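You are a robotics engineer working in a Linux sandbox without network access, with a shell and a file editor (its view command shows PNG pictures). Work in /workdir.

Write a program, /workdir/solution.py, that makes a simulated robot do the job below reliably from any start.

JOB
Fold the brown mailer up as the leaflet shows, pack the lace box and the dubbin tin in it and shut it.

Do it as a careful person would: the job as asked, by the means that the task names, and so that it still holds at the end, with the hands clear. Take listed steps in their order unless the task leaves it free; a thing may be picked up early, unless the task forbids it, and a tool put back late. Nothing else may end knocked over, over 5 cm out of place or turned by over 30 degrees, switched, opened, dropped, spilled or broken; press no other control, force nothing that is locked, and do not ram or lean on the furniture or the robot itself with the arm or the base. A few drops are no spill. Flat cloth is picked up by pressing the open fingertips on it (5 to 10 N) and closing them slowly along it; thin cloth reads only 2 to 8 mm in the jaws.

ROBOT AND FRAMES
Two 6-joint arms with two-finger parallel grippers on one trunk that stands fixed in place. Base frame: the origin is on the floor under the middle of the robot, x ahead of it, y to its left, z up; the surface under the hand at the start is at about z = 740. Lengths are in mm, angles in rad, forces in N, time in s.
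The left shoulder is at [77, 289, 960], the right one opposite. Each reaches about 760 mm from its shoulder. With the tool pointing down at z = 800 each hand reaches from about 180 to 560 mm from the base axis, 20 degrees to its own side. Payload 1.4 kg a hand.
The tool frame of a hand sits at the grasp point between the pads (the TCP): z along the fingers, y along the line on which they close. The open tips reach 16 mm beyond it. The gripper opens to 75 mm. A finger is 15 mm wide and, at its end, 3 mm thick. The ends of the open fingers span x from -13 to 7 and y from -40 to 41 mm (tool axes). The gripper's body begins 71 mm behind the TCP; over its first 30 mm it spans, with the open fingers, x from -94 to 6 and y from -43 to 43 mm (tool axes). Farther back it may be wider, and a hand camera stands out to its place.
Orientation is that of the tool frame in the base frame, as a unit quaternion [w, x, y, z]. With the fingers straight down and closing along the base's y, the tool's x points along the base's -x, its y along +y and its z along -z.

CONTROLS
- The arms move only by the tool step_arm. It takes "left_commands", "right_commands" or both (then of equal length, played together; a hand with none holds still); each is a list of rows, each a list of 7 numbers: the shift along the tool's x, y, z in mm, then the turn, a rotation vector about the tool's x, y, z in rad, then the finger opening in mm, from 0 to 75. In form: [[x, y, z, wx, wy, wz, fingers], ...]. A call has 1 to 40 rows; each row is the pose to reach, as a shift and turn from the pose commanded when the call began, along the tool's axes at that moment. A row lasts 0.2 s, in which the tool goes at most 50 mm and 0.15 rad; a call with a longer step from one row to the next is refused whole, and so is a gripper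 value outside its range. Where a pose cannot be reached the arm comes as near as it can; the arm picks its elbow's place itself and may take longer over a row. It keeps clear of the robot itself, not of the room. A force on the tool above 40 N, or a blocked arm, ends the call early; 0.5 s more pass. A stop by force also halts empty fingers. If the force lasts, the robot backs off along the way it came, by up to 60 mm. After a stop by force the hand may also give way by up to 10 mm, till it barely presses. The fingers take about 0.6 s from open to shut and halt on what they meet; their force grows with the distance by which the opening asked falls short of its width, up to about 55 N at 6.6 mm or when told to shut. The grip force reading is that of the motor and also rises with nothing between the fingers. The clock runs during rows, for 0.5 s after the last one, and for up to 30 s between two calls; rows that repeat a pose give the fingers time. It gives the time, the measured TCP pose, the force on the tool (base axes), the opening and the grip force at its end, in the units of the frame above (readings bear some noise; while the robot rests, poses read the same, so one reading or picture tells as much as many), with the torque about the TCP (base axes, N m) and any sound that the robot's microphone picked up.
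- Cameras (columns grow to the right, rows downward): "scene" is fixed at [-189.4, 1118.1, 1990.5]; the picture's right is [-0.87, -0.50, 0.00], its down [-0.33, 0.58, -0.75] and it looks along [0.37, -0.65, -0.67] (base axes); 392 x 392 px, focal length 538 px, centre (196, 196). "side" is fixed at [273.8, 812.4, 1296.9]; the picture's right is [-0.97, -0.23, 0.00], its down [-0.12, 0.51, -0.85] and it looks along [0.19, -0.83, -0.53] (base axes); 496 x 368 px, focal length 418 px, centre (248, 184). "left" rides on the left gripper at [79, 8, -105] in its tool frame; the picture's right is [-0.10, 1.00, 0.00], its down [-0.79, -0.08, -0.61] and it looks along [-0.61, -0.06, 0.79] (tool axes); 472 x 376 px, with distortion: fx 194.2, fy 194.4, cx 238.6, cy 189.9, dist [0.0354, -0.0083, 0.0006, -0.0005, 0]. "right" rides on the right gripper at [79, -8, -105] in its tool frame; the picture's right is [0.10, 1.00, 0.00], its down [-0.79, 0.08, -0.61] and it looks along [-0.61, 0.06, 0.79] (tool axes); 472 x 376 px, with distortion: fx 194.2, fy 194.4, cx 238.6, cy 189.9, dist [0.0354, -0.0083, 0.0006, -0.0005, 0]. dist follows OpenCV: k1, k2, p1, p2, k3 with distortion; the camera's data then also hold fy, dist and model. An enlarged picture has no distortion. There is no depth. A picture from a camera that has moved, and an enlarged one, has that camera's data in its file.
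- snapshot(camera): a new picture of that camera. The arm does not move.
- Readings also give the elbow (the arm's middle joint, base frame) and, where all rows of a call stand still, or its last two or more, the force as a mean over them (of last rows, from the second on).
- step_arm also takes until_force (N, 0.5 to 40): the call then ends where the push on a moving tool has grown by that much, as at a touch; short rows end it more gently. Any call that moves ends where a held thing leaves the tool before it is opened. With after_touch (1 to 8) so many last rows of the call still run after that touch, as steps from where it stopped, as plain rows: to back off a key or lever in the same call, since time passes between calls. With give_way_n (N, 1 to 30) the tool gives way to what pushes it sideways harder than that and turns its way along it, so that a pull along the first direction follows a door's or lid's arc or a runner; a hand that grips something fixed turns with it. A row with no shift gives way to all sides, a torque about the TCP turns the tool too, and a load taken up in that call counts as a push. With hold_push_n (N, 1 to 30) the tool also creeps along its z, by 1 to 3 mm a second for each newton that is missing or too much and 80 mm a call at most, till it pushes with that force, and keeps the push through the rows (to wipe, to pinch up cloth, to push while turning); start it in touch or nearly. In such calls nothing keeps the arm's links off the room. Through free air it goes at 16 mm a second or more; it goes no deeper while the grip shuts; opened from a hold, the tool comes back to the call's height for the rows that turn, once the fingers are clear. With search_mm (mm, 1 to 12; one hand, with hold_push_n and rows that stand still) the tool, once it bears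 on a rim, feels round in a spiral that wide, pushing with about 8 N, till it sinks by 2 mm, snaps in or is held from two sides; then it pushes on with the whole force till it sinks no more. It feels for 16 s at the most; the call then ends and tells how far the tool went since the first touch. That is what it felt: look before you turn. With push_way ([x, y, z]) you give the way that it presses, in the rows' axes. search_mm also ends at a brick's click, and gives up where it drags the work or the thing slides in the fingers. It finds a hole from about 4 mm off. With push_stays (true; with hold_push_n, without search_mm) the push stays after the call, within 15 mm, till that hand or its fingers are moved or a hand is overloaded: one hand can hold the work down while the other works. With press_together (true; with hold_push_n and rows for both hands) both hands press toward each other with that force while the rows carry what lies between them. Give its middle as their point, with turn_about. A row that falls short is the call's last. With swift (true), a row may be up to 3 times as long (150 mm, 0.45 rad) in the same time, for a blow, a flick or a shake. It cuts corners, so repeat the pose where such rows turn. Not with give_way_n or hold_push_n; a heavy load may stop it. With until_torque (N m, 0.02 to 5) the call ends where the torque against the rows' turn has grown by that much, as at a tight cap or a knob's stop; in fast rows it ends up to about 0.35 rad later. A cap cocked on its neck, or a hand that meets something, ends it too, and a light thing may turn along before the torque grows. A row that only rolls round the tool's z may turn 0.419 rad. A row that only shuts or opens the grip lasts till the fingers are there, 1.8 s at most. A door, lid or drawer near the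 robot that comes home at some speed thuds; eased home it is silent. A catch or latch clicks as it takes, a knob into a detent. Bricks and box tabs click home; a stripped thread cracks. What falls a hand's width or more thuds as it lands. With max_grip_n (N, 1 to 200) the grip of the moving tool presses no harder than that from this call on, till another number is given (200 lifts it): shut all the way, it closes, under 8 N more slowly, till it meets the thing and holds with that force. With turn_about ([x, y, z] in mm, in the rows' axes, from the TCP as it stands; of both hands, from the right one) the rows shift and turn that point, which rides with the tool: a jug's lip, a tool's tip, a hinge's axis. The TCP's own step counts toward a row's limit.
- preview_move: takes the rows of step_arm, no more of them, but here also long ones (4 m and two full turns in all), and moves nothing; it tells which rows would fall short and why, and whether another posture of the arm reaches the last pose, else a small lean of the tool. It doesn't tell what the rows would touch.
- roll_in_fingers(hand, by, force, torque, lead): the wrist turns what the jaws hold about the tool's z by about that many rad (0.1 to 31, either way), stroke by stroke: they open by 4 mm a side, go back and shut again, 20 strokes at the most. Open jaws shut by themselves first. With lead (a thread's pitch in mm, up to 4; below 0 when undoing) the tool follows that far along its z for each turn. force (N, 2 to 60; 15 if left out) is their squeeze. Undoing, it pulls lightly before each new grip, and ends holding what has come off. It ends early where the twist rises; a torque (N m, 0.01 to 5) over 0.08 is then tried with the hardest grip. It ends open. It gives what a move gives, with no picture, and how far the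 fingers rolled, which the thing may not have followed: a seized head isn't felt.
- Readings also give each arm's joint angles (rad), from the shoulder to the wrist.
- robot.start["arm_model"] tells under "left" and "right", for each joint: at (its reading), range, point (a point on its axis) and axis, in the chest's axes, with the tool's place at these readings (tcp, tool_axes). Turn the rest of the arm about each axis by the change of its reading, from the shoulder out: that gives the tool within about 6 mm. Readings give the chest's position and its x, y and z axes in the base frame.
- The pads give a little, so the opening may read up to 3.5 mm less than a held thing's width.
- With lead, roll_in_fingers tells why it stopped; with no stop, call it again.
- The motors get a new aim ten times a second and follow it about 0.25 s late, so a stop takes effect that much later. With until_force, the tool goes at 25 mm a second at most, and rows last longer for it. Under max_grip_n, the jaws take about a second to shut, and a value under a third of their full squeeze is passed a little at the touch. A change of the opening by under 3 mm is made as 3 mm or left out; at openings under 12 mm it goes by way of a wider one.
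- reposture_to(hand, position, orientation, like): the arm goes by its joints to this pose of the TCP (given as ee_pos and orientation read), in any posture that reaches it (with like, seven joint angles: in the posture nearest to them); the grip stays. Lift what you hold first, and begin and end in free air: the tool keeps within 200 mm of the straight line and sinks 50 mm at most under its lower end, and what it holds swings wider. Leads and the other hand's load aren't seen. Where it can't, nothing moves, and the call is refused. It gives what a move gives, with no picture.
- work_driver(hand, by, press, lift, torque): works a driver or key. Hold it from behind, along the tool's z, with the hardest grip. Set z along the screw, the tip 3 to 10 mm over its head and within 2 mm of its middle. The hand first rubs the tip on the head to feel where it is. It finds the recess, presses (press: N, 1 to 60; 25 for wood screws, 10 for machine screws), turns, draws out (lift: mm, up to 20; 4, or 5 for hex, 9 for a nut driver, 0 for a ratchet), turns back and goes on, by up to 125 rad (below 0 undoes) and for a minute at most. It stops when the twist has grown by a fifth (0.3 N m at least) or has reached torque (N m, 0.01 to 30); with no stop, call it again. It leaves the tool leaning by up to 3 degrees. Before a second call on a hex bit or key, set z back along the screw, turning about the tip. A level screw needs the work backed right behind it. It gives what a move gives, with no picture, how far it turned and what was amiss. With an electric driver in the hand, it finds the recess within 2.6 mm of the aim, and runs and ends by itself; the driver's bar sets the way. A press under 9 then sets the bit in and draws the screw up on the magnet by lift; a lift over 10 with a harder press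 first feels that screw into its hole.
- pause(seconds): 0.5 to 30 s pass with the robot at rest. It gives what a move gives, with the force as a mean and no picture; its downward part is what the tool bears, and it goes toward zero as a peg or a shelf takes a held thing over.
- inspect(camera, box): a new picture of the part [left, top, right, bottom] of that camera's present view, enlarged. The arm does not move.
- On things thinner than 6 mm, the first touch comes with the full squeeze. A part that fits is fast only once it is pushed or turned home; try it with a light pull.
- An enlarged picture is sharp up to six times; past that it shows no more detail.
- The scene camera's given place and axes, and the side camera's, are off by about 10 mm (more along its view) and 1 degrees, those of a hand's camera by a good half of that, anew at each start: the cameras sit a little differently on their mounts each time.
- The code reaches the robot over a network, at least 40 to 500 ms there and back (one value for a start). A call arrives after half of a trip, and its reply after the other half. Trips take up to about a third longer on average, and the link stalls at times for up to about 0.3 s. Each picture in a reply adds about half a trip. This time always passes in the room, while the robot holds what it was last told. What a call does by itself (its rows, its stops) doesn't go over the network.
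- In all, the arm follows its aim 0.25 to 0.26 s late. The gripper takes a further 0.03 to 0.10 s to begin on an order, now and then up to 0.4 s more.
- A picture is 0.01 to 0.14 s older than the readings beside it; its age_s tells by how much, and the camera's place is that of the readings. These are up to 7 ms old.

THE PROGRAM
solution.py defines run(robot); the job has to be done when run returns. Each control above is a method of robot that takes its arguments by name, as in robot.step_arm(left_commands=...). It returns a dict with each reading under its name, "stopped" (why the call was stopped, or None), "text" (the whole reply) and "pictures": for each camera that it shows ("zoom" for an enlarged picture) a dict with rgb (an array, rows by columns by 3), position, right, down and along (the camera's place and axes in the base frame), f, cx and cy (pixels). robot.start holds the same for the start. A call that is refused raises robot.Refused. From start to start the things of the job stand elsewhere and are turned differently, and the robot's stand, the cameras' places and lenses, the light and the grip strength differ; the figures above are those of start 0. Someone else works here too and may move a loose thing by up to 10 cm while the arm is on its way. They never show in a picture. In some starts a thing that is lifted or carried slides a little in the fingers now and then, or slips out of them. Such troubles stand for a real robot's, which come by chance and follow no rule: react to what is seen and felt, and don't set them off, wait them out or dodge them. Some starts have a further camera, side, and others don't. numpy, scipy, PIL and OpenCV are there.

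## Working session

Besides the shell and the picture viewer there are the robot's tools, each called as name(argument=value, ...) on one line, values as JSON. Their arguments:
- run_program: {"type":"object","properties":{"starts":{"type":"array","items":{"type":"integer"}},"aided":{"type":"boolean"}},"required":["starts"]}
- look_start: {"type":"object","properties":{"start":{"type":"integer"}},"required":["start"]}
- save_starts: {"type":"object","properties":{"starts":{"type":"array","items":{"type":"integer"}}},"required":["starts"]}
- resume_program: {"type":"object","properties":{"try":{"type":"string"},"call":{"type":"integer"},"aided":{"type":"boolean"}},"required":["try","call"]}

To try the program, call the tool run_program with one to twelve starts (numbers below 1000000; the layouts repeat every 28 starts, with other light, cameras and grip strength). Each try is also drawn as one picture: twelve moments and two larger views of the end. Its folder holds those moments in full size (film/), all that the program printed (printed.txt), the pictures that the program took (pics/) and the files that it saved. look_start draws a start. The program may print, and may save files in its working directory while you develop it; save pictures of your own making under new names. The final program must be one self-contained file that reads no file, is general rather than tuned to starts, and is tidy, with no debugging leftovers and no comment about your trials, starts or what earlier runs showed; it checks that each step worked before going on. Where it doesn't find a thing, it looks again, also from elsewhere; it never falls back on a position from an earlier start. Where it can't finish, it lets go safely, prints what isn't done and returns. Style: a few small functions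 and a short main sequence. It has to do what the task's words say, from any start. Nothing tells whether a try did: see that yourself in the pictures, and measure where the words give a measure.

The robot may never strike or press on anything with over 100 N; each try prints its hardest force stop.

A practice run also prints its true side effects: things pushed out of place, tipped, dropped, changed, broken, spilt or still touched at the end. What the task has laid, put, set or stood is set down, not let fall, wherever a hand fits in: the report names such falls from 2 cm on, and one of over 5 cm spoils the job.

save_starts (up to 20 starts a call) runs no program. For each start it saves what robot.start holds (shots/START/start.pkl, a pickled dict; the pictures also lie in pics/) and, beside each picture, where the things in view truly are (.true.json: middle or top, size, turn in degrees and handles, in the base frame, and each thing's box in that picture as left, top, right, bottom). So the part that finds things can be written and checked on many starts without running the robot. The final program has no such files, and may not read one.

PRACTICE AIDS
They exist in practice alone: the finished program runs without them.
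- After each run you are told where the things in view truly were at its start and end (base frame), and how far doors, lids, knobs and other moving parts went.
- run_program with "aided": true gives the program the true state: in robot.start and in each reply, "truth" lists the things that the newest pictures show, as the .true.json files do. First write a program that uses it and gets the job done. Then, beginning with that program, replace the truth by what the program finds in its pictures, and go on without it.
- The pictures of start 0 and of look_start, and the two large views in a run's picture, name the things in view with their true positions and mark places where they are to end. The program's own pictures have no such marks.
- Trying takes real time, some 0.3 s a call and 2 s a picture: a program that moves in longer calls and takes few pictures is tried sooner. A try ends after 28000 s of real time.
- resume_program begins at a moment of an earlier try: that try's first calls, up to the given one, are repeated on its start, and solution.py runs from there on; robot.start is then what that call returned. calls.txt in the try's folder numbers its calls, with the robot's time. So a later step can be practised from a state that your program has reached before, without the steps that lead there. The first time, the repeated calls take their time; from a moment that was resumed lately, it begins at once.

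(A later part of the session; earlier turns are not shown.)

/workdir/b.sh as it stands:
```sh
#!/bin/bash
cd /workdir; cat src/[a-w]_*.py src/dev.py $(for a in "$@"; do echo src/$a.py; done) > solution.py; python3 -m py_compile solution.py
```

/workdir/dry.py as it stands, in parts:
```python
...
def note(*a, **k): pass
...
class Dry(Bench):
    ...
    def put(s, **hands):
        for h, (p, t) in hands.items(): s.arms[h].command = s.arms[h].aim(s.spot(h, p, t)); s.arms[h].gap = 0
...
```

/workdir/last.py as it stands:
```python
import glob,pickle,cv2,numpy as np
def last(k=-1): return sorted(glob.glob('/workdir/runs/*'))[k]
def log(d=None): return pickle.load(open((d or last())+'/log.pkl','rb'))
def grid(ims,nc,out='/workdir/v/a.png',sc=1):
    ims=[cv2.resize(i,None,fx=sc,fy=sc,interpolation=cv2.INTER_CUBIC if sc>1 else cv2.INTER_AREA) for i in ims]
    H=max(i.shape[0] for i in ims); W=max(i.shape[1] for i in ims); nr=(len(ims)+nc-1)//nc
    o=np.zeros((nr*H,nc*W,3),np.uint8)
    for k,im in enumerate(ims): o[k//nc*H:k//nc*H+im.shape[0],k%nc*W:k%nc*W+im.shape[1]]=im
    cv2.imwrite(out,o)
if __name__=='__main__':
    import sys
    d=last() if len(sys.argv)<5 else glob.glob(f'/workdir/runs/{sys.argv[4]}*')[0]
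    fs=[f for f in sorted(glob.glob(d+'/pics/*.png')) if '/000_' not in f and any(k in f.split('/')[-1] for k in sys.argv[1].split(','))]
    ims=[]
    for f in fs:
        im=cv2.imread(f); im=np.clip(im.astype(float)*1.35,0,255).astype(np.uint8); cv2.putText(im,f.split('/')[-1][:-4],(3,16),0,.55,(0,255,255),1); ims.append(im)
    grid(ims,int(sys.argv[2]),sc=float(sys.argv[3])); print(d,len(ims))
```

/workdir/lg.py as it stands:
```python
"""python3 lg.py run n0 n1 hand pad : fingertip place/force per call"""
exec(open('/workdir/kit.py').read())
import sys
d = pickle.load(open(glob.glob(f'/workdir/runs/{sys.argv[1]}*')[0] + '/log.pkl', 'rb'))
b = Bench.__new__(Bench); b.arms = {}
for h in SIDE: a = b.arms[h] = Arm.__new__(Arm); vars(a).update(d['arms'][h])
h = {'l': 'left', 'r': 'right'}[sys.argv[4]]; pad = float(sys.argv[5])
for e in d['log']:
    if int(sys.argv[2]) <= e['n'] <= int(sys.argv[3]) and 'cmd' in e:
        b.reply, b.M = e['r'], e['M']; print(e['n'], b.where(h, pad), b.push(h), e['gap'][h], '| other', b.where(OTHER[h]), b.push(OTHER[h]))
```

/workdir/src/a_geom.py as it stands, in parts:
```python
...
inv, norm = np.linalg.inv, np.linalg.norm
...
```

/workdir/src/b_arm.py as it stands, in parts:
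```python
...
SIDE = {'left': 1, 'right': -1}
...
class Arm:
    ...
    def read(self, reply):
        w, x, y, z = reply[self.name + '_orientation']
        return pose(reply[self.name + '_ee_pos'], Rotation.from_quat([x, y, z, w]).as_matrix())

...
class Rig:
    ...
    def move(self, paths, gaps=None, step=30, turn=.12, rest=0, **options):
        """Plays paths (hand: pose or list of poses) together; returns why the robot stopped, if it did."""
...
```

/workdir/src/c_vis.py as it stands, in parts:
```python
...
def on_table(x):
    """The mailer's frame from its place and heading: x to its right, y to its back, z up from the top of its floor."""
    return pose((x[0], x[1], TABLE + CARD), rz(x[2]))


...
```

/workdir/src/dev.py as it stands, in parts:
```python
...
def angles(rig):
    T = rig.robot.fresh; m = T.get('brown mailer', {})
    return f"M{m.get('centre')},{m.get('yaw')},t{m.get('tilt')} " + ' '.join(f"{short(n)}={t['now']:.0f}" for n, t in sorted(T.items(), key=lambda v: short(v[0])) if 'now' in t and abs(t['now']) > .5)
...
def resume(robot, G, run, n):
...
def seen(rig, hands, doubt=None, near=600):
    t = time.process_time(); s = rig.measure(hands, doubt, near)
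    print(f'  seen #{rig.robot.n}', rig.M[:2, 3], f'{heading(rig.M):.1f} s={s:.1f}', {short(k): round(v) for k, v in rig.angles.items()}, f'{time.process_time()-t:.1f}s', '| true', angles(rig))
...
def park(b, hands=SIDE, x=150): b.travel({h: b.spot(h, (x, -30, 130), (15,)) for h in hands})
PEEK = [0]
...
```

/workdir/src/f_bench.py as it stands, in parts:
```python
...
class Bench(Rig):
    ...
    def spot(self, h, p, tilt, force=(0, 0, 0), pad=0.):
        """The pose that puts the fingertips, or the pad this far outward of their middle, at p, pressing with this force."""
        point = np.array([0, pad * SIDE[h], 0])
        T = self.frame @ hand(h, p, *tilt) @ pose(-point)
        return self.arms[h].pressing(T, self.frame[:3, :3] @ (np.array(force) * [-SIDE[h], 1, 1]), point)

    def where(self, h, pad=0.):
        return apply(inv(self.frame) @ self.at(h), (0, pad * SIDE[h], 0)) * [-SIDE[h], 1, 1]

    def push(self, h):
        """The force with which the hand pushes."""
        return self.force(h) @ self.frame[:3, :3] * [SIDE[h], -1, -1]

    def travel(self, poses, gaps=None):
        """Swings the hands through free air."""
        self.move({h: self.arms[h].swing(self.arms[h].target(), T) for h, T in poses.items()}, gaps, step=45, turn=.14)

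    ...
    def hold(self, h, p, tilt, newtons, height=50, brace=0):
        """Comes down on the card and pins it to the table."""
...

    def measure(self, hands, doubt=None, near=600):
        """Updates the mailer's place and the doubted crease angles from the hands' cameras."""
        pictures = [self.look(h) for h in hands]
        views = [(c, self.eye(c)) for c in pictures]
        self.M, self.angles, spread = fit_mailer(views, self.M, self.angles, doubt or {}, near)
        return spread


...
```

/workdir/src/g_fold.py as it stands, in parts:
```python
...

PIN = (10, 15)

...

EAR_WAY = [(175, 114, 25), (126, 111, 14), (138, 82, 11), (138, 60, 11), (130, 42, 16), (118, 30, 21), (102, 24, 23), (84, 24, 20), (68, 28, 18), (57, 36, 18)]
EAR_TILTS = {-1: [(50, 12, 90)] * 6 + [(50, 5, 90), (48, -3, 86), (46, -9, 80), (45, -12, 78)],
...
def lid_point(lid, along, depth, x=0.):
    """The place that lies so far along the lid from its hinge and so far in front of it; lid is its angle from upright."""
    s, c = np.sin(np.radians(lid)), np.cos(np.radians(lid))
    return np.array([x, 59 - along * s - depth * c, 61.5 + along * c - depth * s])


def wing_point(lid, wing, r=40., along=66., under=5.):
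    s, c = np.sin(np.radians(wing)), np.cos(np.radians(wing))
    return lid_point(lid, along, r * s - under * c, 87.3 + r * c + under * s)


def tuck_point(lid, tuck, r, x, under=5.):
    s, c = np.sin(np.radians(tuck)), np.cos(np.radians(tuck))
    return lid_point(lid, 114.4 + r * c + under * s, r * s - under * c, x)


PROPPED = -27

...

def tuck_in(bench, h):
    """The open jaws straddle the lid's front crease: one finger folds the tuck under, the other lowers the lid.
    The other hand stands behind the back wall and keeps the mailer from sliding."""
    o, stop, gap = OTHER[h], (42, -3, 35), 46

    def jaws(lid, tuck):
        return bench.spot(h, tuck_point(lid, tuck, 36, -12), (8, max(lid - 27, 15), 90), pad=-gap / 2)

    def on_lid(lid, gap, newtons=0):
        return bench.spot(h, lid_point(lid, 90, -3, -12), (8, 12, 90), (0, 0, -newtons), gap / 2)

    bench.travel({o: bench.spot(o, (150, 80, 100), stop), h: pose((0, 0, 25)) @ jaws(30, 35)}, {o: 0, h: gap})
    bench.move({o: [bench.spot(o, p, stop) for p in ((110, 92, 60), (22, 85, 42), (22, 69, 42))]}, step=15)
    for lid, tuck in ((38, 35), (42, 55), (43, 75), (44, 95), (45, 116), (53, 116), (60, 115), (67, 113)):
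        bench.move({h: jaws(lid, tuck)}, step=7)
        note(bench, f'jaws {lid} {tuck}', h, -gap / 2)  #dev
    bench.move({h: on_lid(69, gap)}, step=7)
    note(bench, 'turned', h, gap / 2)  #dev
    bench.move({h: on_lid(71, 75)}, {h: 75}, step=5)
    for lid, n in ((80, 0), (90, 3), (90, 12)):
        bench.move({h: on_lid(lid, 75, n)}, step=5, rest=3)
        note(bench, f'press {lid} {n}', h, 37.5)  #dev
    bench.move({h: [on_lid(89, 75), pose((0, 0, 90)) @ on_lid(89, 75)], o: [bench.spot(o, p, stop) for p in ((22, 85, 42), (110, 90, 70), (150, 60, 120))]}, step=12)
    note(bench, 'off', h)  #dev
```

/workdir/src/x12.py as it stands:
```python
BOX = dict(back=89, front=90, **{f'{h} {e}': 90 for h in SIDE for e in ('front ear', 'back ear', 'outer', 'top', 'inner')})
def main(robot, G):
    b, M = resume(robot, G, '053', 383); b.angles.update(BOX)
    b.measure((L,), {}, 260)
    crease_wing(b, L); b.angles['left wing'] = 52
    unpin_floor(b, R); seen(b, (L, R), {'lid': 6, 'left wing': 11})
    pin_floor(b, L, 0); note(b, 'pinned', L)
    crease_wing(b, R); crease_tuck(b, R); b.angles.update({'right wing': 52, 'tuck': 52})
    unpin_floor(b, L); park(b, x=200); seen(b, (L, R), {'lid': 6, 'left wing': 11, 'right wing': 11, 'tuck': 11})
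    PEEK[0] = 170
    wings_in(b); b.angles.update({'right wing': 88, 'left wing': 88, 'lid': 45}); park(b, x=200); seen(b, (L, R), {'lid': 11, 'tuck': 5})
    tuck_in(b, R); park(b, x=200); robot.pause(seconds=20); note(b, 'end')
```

View /workdir/v/a.png

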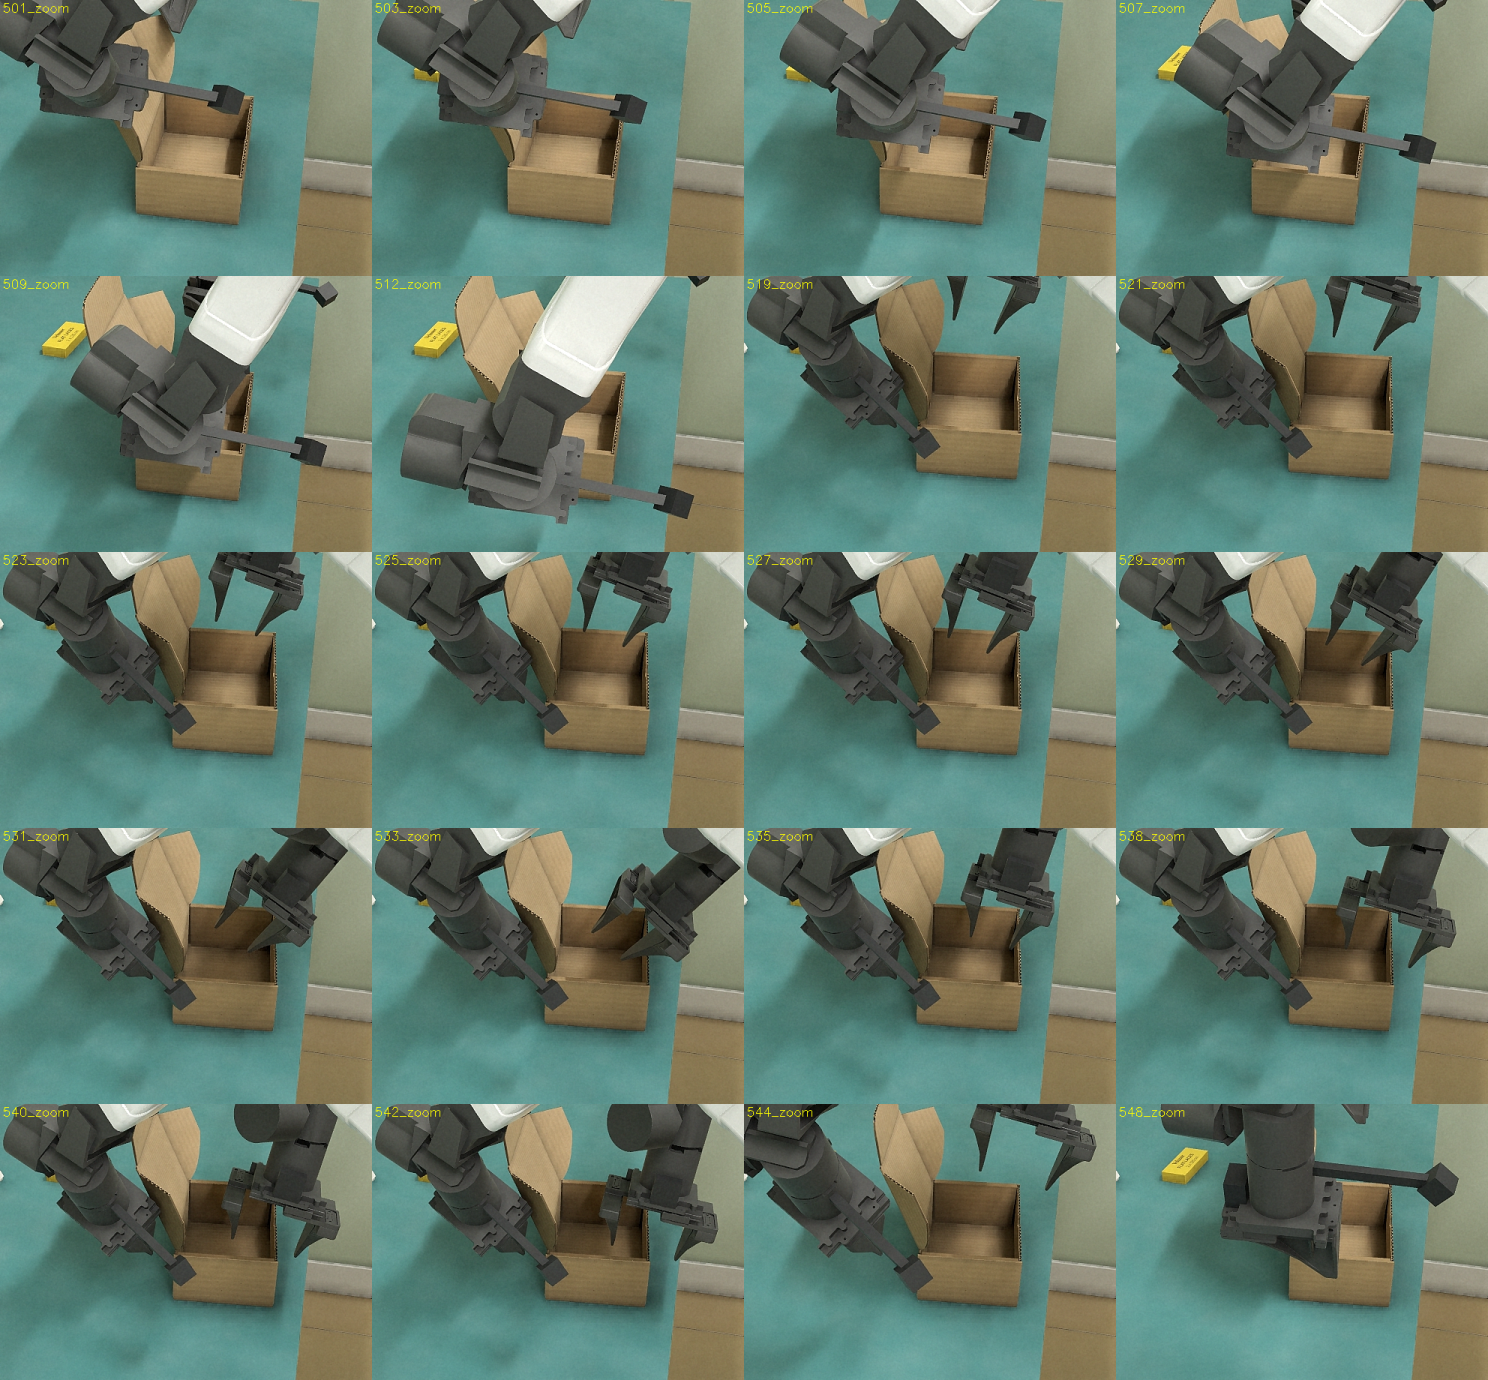

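```bash
cd /workdir
python3 - <<'E'
s=open('src/f_bench.py').read()
s=s.replace('''    def measure(self, hands''','''    def lead(self, h, points, tilt, step=8, most=12):
        """Leads the shut fingertips through the points, making up for the lag of the soft arm, unless they meet a firm stop."""
        lag = np.zeros(3)
        for p in points:
            for _ in range(3):
                self.move({h: self.spot(h, p + lag, tilt)}, step=step)
                miss = p - self.where(h)
                if norm(self.push(h)) > most:
                    return False
                if norm(miss) < 3.5:
                    break
                lag = np.clip(lag + .8 * miss, -16, 16)
            note(self, f'lead lag{lag}', h)  #dev
        return True

    def measure(self, hands''')
open('src/f_bench.py','w').write(s)
s=open('src/g_fold.py').read()
a=s.index("PIN = (10, 15)"); b=s.index("EAR_WAY =")
s=s[:a]+'''PIN, PROP = (10, 15), (5, 35)


def pin_floor(bench, h, y=-8, brace=0):
    bench.hold(h, (22, y), PIN, 23, 130, brace)


def prop_lid(bench, h):
    """Pins the floor so that the corner of the hand also keeps the lid from coming forward."""
    bench.hold(h, (10, 35), PROP, 23, 130)


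def unpin_floor(bench, h, tilt=PIN):
    x, y, _ = bench.where(h)
    bench.move({h: [bench.spot(h, p, tilt) for p in ((x, y, 3), (x, -15, 40), (x, -30, 135), (200, -30, 150))]})


'''+s[b:]
a=s.index("PROPPED = -27"); b=s.index("def tuck_in")
s=s[:a]+'''PROPPED = -14


def crease_wing(bench, h):
    """Folds a wing of the propped lid past square."""
    tilt = (55, 5)
    bench.travel({h: bench.spot(h, (200, 135, 135), tilt)}, {h: 0})
    bench.move({h: bench.spot(h, (126, 135, 120), tilt)}, step=14)
    bench.lead(h, [wing_point(PROPPED, wing, 34) for wing in (10, 45, 75, 100, 118)], tilt)
    bench.move({h: [bench.spot(h, p, tilt) for p in (wing_point(PROPPED, 85, 34), (150, 50, 135), (200, 30, 160))]}, step=14)
    note(bench, 'wing off', h)  #dev


def crease_tuck(bench, h):
    """Folds the tuck of the propped lid past square."""
    tilt = (55, 20)
    bench.travel({h: bench.spot(h, (200, 100, 220), tilt)}, {h: 0})
    bench.move({h: [bench.spot(h, p, tilt) for p in ((130, 165, 200), (55, 165, 190))]}, step=16)
    bench.lead(h, [tuck_point(PROPPED, tuck, 35, 55) for tuck in (5, 40, 70, 90, 108)], tilt)
    bench.move({h: [bench.spot(h, p, tilt) for p in (tuck_point(PROPPED, 60, 40, 55), (90, 100, 230), (200, 60, 220))]}, step=14)
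    note(bench, 'tuck off', h)  #dev


def wings_in(bench):
    """Both hands squeeze the wings in and lower the lid by them, till the side walls hold them."""
    tilt, lid = (55, 8), bench.angles['lid']

    def both(points, step):
        bench.move({h: [bench.spot(h, p, tilt) for p in points] for h in SIDE}, step=step)

    bench.travel({h: bench.spot(h, lid_point(lid, 76, 20, 170), tilt) for h in SIDE}, {h: 0 for h in SIDE})
    both([lid_point(lid, 76, depth, x) for depth, x in ((20, 120), (24, 103), (29, 83))], 8)
    note(bench, 'squeezed', L)  #dev
    for part in np.array_split(np.linspace(lid, 58, 13)[1:], 4):
        both([lid_point(angle, 76, 30, 83) for angle in part], 7)
        note(bench, f'lid {part[-1]:.0f}', L)  #dev
    both([lid_point(58, 76, 30, x) for x in (83, 110, 170)], 10)
    note(bench, 'let go', L)  #dev


'''+s[b:]
open('src/g_fold.py','w').write(s)
E
cat > t.py <<'E'
exec(open('/workdir/dry.py').read())
BOX = dict(back=89, front=90, **{f'{h} {e}':90 for h in SIDE for e in ('front ear','back ear','outer','top','inner')})
for soft,x,y in ((0,385,0),(1,370,0)):
    b = Dry(on_table([x,y,-90]),soft); b.put(left=((200, -30, 130), (15,)), right=((200, -30, 130), (15,)))
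    b.sets = [dict(BOX, lid=-27, tuck=12)]; b.lim=8; b.skip=('ear',); b.on=True
    prop_lid(b,L); b.sets=[dict(BOX, lid=-14, tuck=108,**{'right wing':118})]; b.lim=20; b.skip=('ear','rfinger')
    crease_wing(b,R); crease_tuck(b,R); b.sets[0].update(tuck=58,lid=-22,**{'right wing':62}); unpin_floor(b,L,PROP)
    b.lim=10;prop_lid(b,R)
E
python3 t.py | uniq -c -f1
```

```text
      1 lead:49 n3 m0.81 Lwrist-Rfinger=19@2s0
      1 lead:49 n2 m0.81 Lwrist-Rfinger=12@1s0
      1 lead:49 n2 m0.82 Lwrist-Rfinger=10@1s0 Lbody-Rfinger=19@1s0
      1 crease_tuck:225 n17 m0.59 Lwrist-Rfinger=12@0s0
      1 unpin_floor:100 n15 m0.66 lfinger-lid=12@0s0 lfinger-back=13@0s0 lfinger-front=16@3s0 lbody-lid=20@0s0
      1 prop_lid:95 n6 m1.14 rbody-tuck=7@1s0
```

```bash
cd /workdir; sed -i 's/PIN, PROP = (10, 15), (5, 35)/PIN, PROP = (10, 15), (10, 35)/; s/bench.hold(h, (10, 35), PROP, 23, 130)/bench.hold(h, (20, 35), PROP, 23, 130)/; s/tuck_point(PROPPED, tuck, 35, 55)/tuck_point(PROPPED, tuck, 35, 60)/; s/tuck_point(PROPPED, 60, 40, 55)/tuck_point(PROPPED, 60, 40, 60)/; s/(55, 165, 190)/(60, 165, 190)/' src/g_fold.py; python3 t.py | uniq -c -f1
cat > src/x12.py <<'E'
BOX = dict(back=89, front=90, **{f'{h} {e}': 90 for h in SIDE for e in ('front ear', 'back ear', 'outer', 'top', 'inner')})
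def main(robot, G):
    b, M = resume(robot, G, '053', 383); b.angles.update(BOX)
    unpin_floor(b, R); seen(b, (L, R), {'lid': 6})
    prop_lid(b, R); note(b, 'pinned', R)
    crease_wing(b, L); b.angles['left wing'] = 62
    unpin_floor(b, R, PROP); seen(b, (L, R), {'lid': 6, 'left wing': 11})
    prop_lid(b, L); note(b, 'pinned', L)
    crease_wing(b, R); PEEK[0] = 170; crease_tuck(b, R); b.angles.update({'right wing': 62, 'tuck': 58})
    unpin_floor(b, L, PROP); park(b, x=200); seen(b, (L, R), {'lid': 6, 'left wing': 11, 'right wing': 11, 'tuck': 11})
    wings_in(b); b.angles.update({'right wing': 88, 'left wing': 88, 'lid': 45}); park(b, x=200); seen(b, (L, R), {'lid': 11, 'tuck': 5})
E
./b.sh x12
cat > p.sh <<'E'
#!/bin/bash
d=$(ls -d /workdir/runs/* | tail -1); [ -n "$1" ] && d=$(ls -d /workdir/runs/$1* | head -1)
sed -E 's/ [lr][bf]e=(89|90)//g; s/ [lr]iw=8[45]//g; s/ [lr]ow=90//g; s/ [lr]wt=9[45]//g; s/ [fb]w=90//g; s/.[a-z]+.: (90|89),? ?//g; s/, 741.0//; s/\.0([],])/\1/g; s/,t0//; s/  +/ /g' $d/printed.txt | cut -c1-200
E
chmod +x p.sh
```

```text
      1 unpin_floor:100 n15 m0.63 lfinger-lid=11@0s0 lfinger-back=13@0s0 lfinger-front=15@3s0 lbody-left inner=16@0s0 lbody-left top=16@0s0
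      1 prop_lid:95 n6 m1.03 rbody-tuck=7@1s0
```

resume_program(try="053_start0", call=383, aided=true)

```text
start 0: the program ran to its end; ended at 676 s after 96 calls; force stops 0; side effects: none; picture: runs/055_start0/film.png
truly, at the start (base frame, mm): brown mailer middle [411.0, -49.0, 741.0], turned -98.0 degrees; lace box middle [647.0, -268.0, 748.0], turned -96.0 degrees; brown mailer inside top [415.0, -50.0, 743.0], turned -98.0 degrees; dubbin tin middle [428.0, 370.0, 749.0], turned 167.0 degrees; brown mailer left front ear middle [340.0, 84.0, 741.0], turned to -0.0 degrees (shut 90.0, open 0.0); brown mailer left wall top middle [435.0, 114.0, 741.0], turned to 0.0 degrees (shut 90.0, open 0.0); brown mailer left outer wall middle [430.0, 80.0, 741.0], turned to -0.0 degrees (shut 90.0, open 0.0); brown mailer left inner wall middle [440.0, 148.0, 741.0], turned to 0.0 degrees (shut 90.0, open 0.0); brown mailer front wall middle [322.0, -36.0, 741.0], turned to 0.0 degrees (shut 90.0, open 0.0); brown mailer left back ear middle [517.0, 58.0, 741.0], turned to 0.0 degrees (shut 90.0, open 0.0); brown mailer back wall middle [501.0, -62.0, 741.0], turned to -0.0 degrees (shut 90.0, open 0.0); brown mailer right front ear middle [305.0, -156.0, 741.0], turned to -0.0 degrees (shut 90.0, open 0.0); brown mailer right inner wall middle [382.0, -246.0, 741.0], turned to 0.0 degrees (shut 90.0, open 0.0); brown mailer left lid wing middle [605.0, 34.0, 741.0], turned to 0.0 degrees (shut 90.0, open 0.0); brown mailer right outer wall middle [392.0, -178.0, 741.0], turned to -0.0 degrees (shut 90.0, open 0.0); brown mailer right wall top middle [387.0, -212.0, 741.0], turned to 0.0 degrees (shut 90.0, open 0.0)
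truly, at the end (base frame, mm): brown mailer middle [297.0, -10.0, 741.0], turned -93.0 degrees; lace box middle [647.0, -268.0, 748.0], turned -96.0 degrees; brown mailer inside top [301.0, -11.0, 743.0], turned -93.0 degrees; dubbin tin middle [428.0, 370.0, 749.0], turned 167.0 degrees; brown mailer left lid wing middle [356.0, 88.0, 865.0], turned to 52.2 degrees (shut 90.0, open 0.0); brown mailer right lid wing middle [345.0, -113.0, 866.0], turned to 55.7 degrees (shut 90.0, open 0.0); brown mailer left wall top middle [302.0, 85.0, 804.0], turned to 94.7 degrees (shut 90.0, open 0.0); brown mailer right wall top middle [292.0, -105.0, 804.0], turned to 94.5 degrees (shut 90.0, open 0.0); brown mailer left back ear middle [334.0, 83.0, 771.0], turned to 89.5 degrees (shut 90.0, open 0.0); brown mailer right back ear middle [325.0, -107.0, 771.0], turned to 89.5 degrees (shut 90.0, open 0.0); brown mailer left outer wall middle [302.0, 88.0, 773.0], turned to 89.6 degrees (shut 90.0, open 0.0); brown mailer right outer wall middle [292.0, -109.0, 773.0], turned to 89.6 degrees (shut 90.0, open 0.0); brown mailer left inner wall middle [302.0, 81.0, 773.0], turned to 84.6 degrees (shut 90.0, open 0.0); brown mailer right inner wall middle [292.0, -102.0, 773.0], turned to 84.8 degrees (shut 90.0, open 0.0); brown mailer left front ear middle [269.0, 86.0, 771.0], turned to 89.5 degrees (shut 90.0, open 0.0); brown mailer right front ear middle [260.0, -104.0, 771.0], turned to 89.5 degrees (shut 90.0, open 0.0)
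truly, parts that move: brown mailer left front ear turns from 90 (shut) to 0 (open) degrees: -0 at the start, -0 to 89.5 on the way, 89.5 at the end; brown mailer left wall top turns from 90 (shut) to 0 (open) degrees: 0 at the start, 0 to 94.7 on the way, 94.7 at the end; brown mailer left outer wall turns from 90 (shut) to 0 (open) degrees: -0 at the start, -0 to 89.6 on the way, 89.6 at the end; brown mailer left inner wall turns from 90 (shut) to 0 (open) degrees: 0 at the start, 0 to 84.6 on the way, 84.6 at the end; brown mailer front wall turns from 90 (shut) to 0 (open) degrees: 0 at the start, 0 to 90.5 on the way, 90.5 at the end; brown mailer left back ear turns from 90 (shut) to 0 (open) degrees: 0 at the start, 0 to 89.5 on the way, 89.5 at the end; brown mailer back wall turns from 90 (shut) to 0 (open) degrees: -0 at the start, -0 to 91 on the way, 90.7 at the end; brown mailer right front ear turns from 90 (shut) to 0 (open) degrees: -0 at the start, -0 to 89.5 on the way, 89.5 at the end
[-1.8  1.2  0.1] g0 M[387.0, -18.0, 741.0],-91.0,t0 bw=90 fw=90 l=-31 lfe=90 liw=85 low=90 lwt=95 riw=85 rlw=111 row=90 rwt=95 tf=10
wing off #444 [203.   30.9 155.9] F [ 0.4 -0.1  0.6] g0 M[387.0, -18.0, 741.0],-91.0,t0 bw=90 fw=90 l=-31 lfe=90 liw=85 llw=52 low=90 lwt=95 riw=85 rlw=56 row=90 rwt=95
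lead lag[-7.2 -5.7 -2.3] #450 [ 60.9 100.  207.5] F [-1.8 -3.8 -1.1] g0 M[387.0, -18.0, 741.0],-91.0,t0 bw=90 fw=90 l=-14 lfe=90 liw=85 llw=52 low=90 lwt=95 riw=85 rlw=56 row=90 tf=22
lead lag[ -8.6 -13.4  -4.9] #454 [ 61.4  77.4 206. ] F [-4.4 -5.1 -0.7] g0 M[387.0, -18.0, 742.0],-92.0,t0 bw=87 fw=90 l=-4 lfe=90 liw=85 llw=52 low=90 lwt=95 riw=85 rlw=56 row=90 tf=33
tuck off #459 [205.5  61.7 217.2] F [0.  0.6 0.5] g0 M[388.0, -18.0, 741.0],-93.0,t0 bw=89 fw=90 l=-14 lfe=90 liw=85 llw=52 low=90 lwt=95 riw=85 rlw=56 row=90 rwt=94
  seen #463 [386.   -6.7] -91.7 s=0.7 {'f': 90, 't': 29, 'b': 89, 'l': -17, 'lfe': 90, 'lbe': 90, 'rfe': 90, 'rbe': 90, 'ri': 90, 'ro': 90, 'rt': 90, 'li': 90, 'lo': 90, 'lt': 90, 'lw': 69, 'rw': 70} 0.9s | true M[389.0, -18.0, 741.0],-93.0,t0 fw=90 l=-14 lbe=90 liw=85 llw=52 low=90 lwt=95 rbe=90 riw=85 rlw=56 row=90 rwt=94
squeezed #466 [ 86.7  54.4 141.4] F [-1.5 -1.8  1. ] g0 M[354.0, -14.0, 742.0],-93.0,t0 l=-14 lbe=90 liw=85 llw=52 low=90 lwt=95 rbe=90 riw=85 rlw=56 row=90 rwt=94 tf=22
lid 2 #468 [ 85.6  26.3 133.7] F [-2.3 -1.6  0.4] g0 M[331.0, -14.0, 742.0],-92.0,t0 l=-13 lbe=90 liw=85 llw=52 low=90 lwt=95 rbe=90 riw=85 rlw=56 row=90 rwt=94 tf=22
lid 21 #470 [ 86.3   4.2 118.6] F [-2.  -1.4  0.7] g0 M[313.0, -12.0, 742.0],-93.0,t0 l=-13 lbe=90 liw=85 llw=52 low=90 lwt=95 rbe=90 riw=85 rlw=56 row=90 rwt=94 tf=22
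lid 39 #472 [ 85.  -11.6 100.6] F [-2.9 -1.2 -1. ] g0 M[301.0, -12.0, 741.0],-93.0,t0 bw=91 l=-14 lbe=90 liw=85 llw=52 low=90 lwt=95 rbe=90 riw=85 rlw=56 row=90 rwt=94
lid 58 #474 [ 86.5 -20.9  74.6] F [-2.5 -0.8 -0.1] g0 M[298.0, -11.0, 741.0],-93.0,t0 l=-14 lbe=90 liw=85 llw=52 low=90 lwt=95 rbe=90 rfe=90 riw=85 rlw=56 row=90 rwt=94
let go #476 [170.8 -22.6  75.4] F [0.2 0.6 0.1] g0 M[297.0, -10.0, 741.0],-93.0,t0 l=-14 lbe=90 liw=85 llw=52 low=90 lwt=95 rbe=90 rfe=90 riw=85 rlw=56 row=90 rwt=94
  seen #479 [388.9  -5.8] -91.9 s=10.7 {'f': 90, 't': 29, 'b': 89, 'l': 69, 'lfe': 90, 'lbe': 90, 'rfe': 90, 'rbe': 90, 'ri': 90, 'ro': 90, 'rt': 90, 'li': 90, 'lo': 90, 'lt': 90, 'lw': 88, 'rw': 88} 0.4s | true M[297.0, -10.0, 741.0],-93.0,t0 lbe=90 lfe=90 liw=85 llw=52 low=90 lwt=95 rbe=90 rfe=90 riw=85 rlw=56 row=90 rwt=94
```

```bash
cd /workdir; ./p.sh | head -20; python3 lg.py 055 445 459 r 0; python3 last.py zoom 3 1
```

```text
 seen #386 [383.7 -7.2] -89.7 s=0.7 {'t': 8, 'l': -30, } 0.5s | true M[386, -17, 742],-91 bw=89 l=-28 rlw=1
pinned #396 [20.6 35.5 5.7] F [ -3.1 4.1 -23.3] g0 M[386, -17],-91 bw=89 l=-28 rlw=1
lead lag[-0.9 -4. -0.4] #401 [122.6 76.5 126.1] F [-1.5 -3.8 -0.7] g0 M[386, -17],-91 bw=91 l=-17 llw=18 rlw=1 tf=10
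lead lag[-3.3 -6.2 2.2] #404 [115.7 53.5 128.3] F [-0.7 -0.2 2.2] g0 M[386, -17],-91 bw=91 l=-17 llw=48 rlw=1 tf=10
lead lag[-1.6 -0.1 2.3] #408 [100.9 44.3 133.1] F [-1.3 0.9 0.3] g0 M[386, -17],-91 bw=91 l=-23 llw=74 rlw=1 tf=10
lead lag[-1.6 -0.1 2.3] #410 [ 87. 41. 133.6] F [-0.5 -2.2 1.2] g0 M[386, -17],-91 bw=91 l=-26 llw=90 rlw=1 tf=10
lead lag[-2.6 2.3 0.6] #413 [ 75.9 43.3 133.6] F [-1.2 2. -1.2] g0 M[386, -17],-91 l=-30 llw=102 rlw=1 tf=10
wing off #415 [202.1 29.2 157.3] F [-0.3 -1.3 0.9] g0 M[386, -17],-91 l=-30 llw=52 rlw=1 tf=10
 seen #418 [384.5 -2.3] -90.0 s=0.9 {'t': 8, 'l': -24, 'lw': 67} 0.7s | true M[386, -17, 742],-91 l=-30 llw=52 rlw=1 tf=10
pinned #426 [18.2 35. 5.4] F [ -2.7 6.3 -21.8] g0 M[387, -18],-91 l=-30 llw=52 rlw=1 tf=10
lead lag[-3. -3.9 0.3] #431 [124. 75.4 125.1] F [-1.9 -2.7 -0.3] g0 M[387, -18],-91 bw=91 l=-15 llw=52 rlw=18 tf=10
lead lag[-6.4 -9.5 2.7] #434 [116.1 53.5 129.1] F [-2.8 -3.4 0.6] g0 M[387, -18],-91 bw=91 l=-15 llw=52 rlw=57 tf=10
lead lag[-4.4 -0.4 0.8] #438 [ 99.9 44.6 134.4] F [-0.5 2.1 -0.7] g0 M[387, -18],-91 bw=91 l=-27 llw=52 rlw=86
lead lag[-4.4 -0.4 0.8] #440 [ 87. 42.2 134.3] F [-1.5 -1. 0.4] g0 M[387, -18],-91 bw=91 l=-29 rlw=101 tf=10
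lead lag[-4.4 -0.4 0.8] #442 [ 76.3 41.1 135.1] F [-1.8 1.2 0.1] g0 M[387, -18],-91 l=-31 rlw=111 tf=10
wing off #444 [203. 30.9 155.9] F [ 0.4 -0.1 0.6] g0 M[387, -18],-91 l=-31 llw=52 rlw=56
lead lag[-7.2 -5.7 -2.3] #450 [ 60.9 100. 207.5] F [-1.8 -3.8 -1.1] g0 M[387, -18],-91 l=-14 llw=52 rlw=56 tf=22
lead lag[ -8.6 -13.4 -4.9] #454 [ 61.4 77.4 206. ] F [-4.4 -5.1 -0.7] g0 M[387, -18, 742],-92 bw=87 l=-4 llw=52 rlw=56 tf=33
tuck off #459 [205.5 61.7 217.2] F [0. 0.6 0.5] g0 M[388, -18],-93 bw=89 l=-14 llw=52 rlw=56
 seen #463 [386. -6.7] -91.7 s=0.7 {'t': 29, 'l': -17, 'lw': 69, 'rw': 70} 0.9s | true M[389, -18],-93 l=-14 llw=52 rlw=56
445 [205.3 100.3 216.2] [-0.3 -0.1 -0.7] 0 | other [17.1 35.7  6.1] [ -2.5   4.6 -21.3]
446 [ 65.1 165.1 195.2] [-1.1 -1.  -1.2] 0 | other [16.7 35.9  6.3] [ -1.6   4.1 -20.7]
447 [ 66.2 100.3 208. ] [-0.7 -3.8 -0. ] 0 | other [17.5 34.7  5.3] [ -2.5   6.1 -20.1]
448 [ 62.9 101.  207.4] [-1.3 -3.3 -1.2] 0 | other [17.1 35.2  5.9] [ -2.4   5.8 -21.5]
449 [ 60.9 100.  207.5] [-1.8 -3.8 -1.1] 0 | other [17.4 35.2  5.7] [ -1.9   5.7 -20.4]
451 [ 61.   81.8 207.6] [-1.6 -5.3 -0.7] 0 | other [18.6 33.8  4.2] [ -1.    7.2 -16. ]
452 [ 60.7  79.4 208. ] [-3.8 -4.7 -2.2] 0 | other [18.5 34.   4.4] [ -1.    7.  -16.4]
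453 [ 61.4  77.4 206. ] [-4.4 -5.1 -0.7] 0 | other [18.2 34.1  4.6] [ -1.    7.9 -18. ]
455 [ 60.6  69.  203.5] [-4.8 -6.3 -4. ] 0 | other [19.2 33.8  3.9] [ -1.7   6.5 -15. ]
456 [ 59.1  69.8 204.3] [-6.1 -5.3 -8.4] 0 | other [18.2 35.2  5.3] [ -1.6   6.  -18.9]
457 [ 57.7  70.7 205.1] [ -6.4  -3.6 -11.5] 0 | other [17.8 35.7  5.8] [ -1.    5.1 -19. ]
458 [205.5  61.7 217.2] [0.  0.6 0.5] 0 | other [18.7 35.6  5.2] [ -2.    4.1 -17.5]
/workdir/runs/055_start0 9
```

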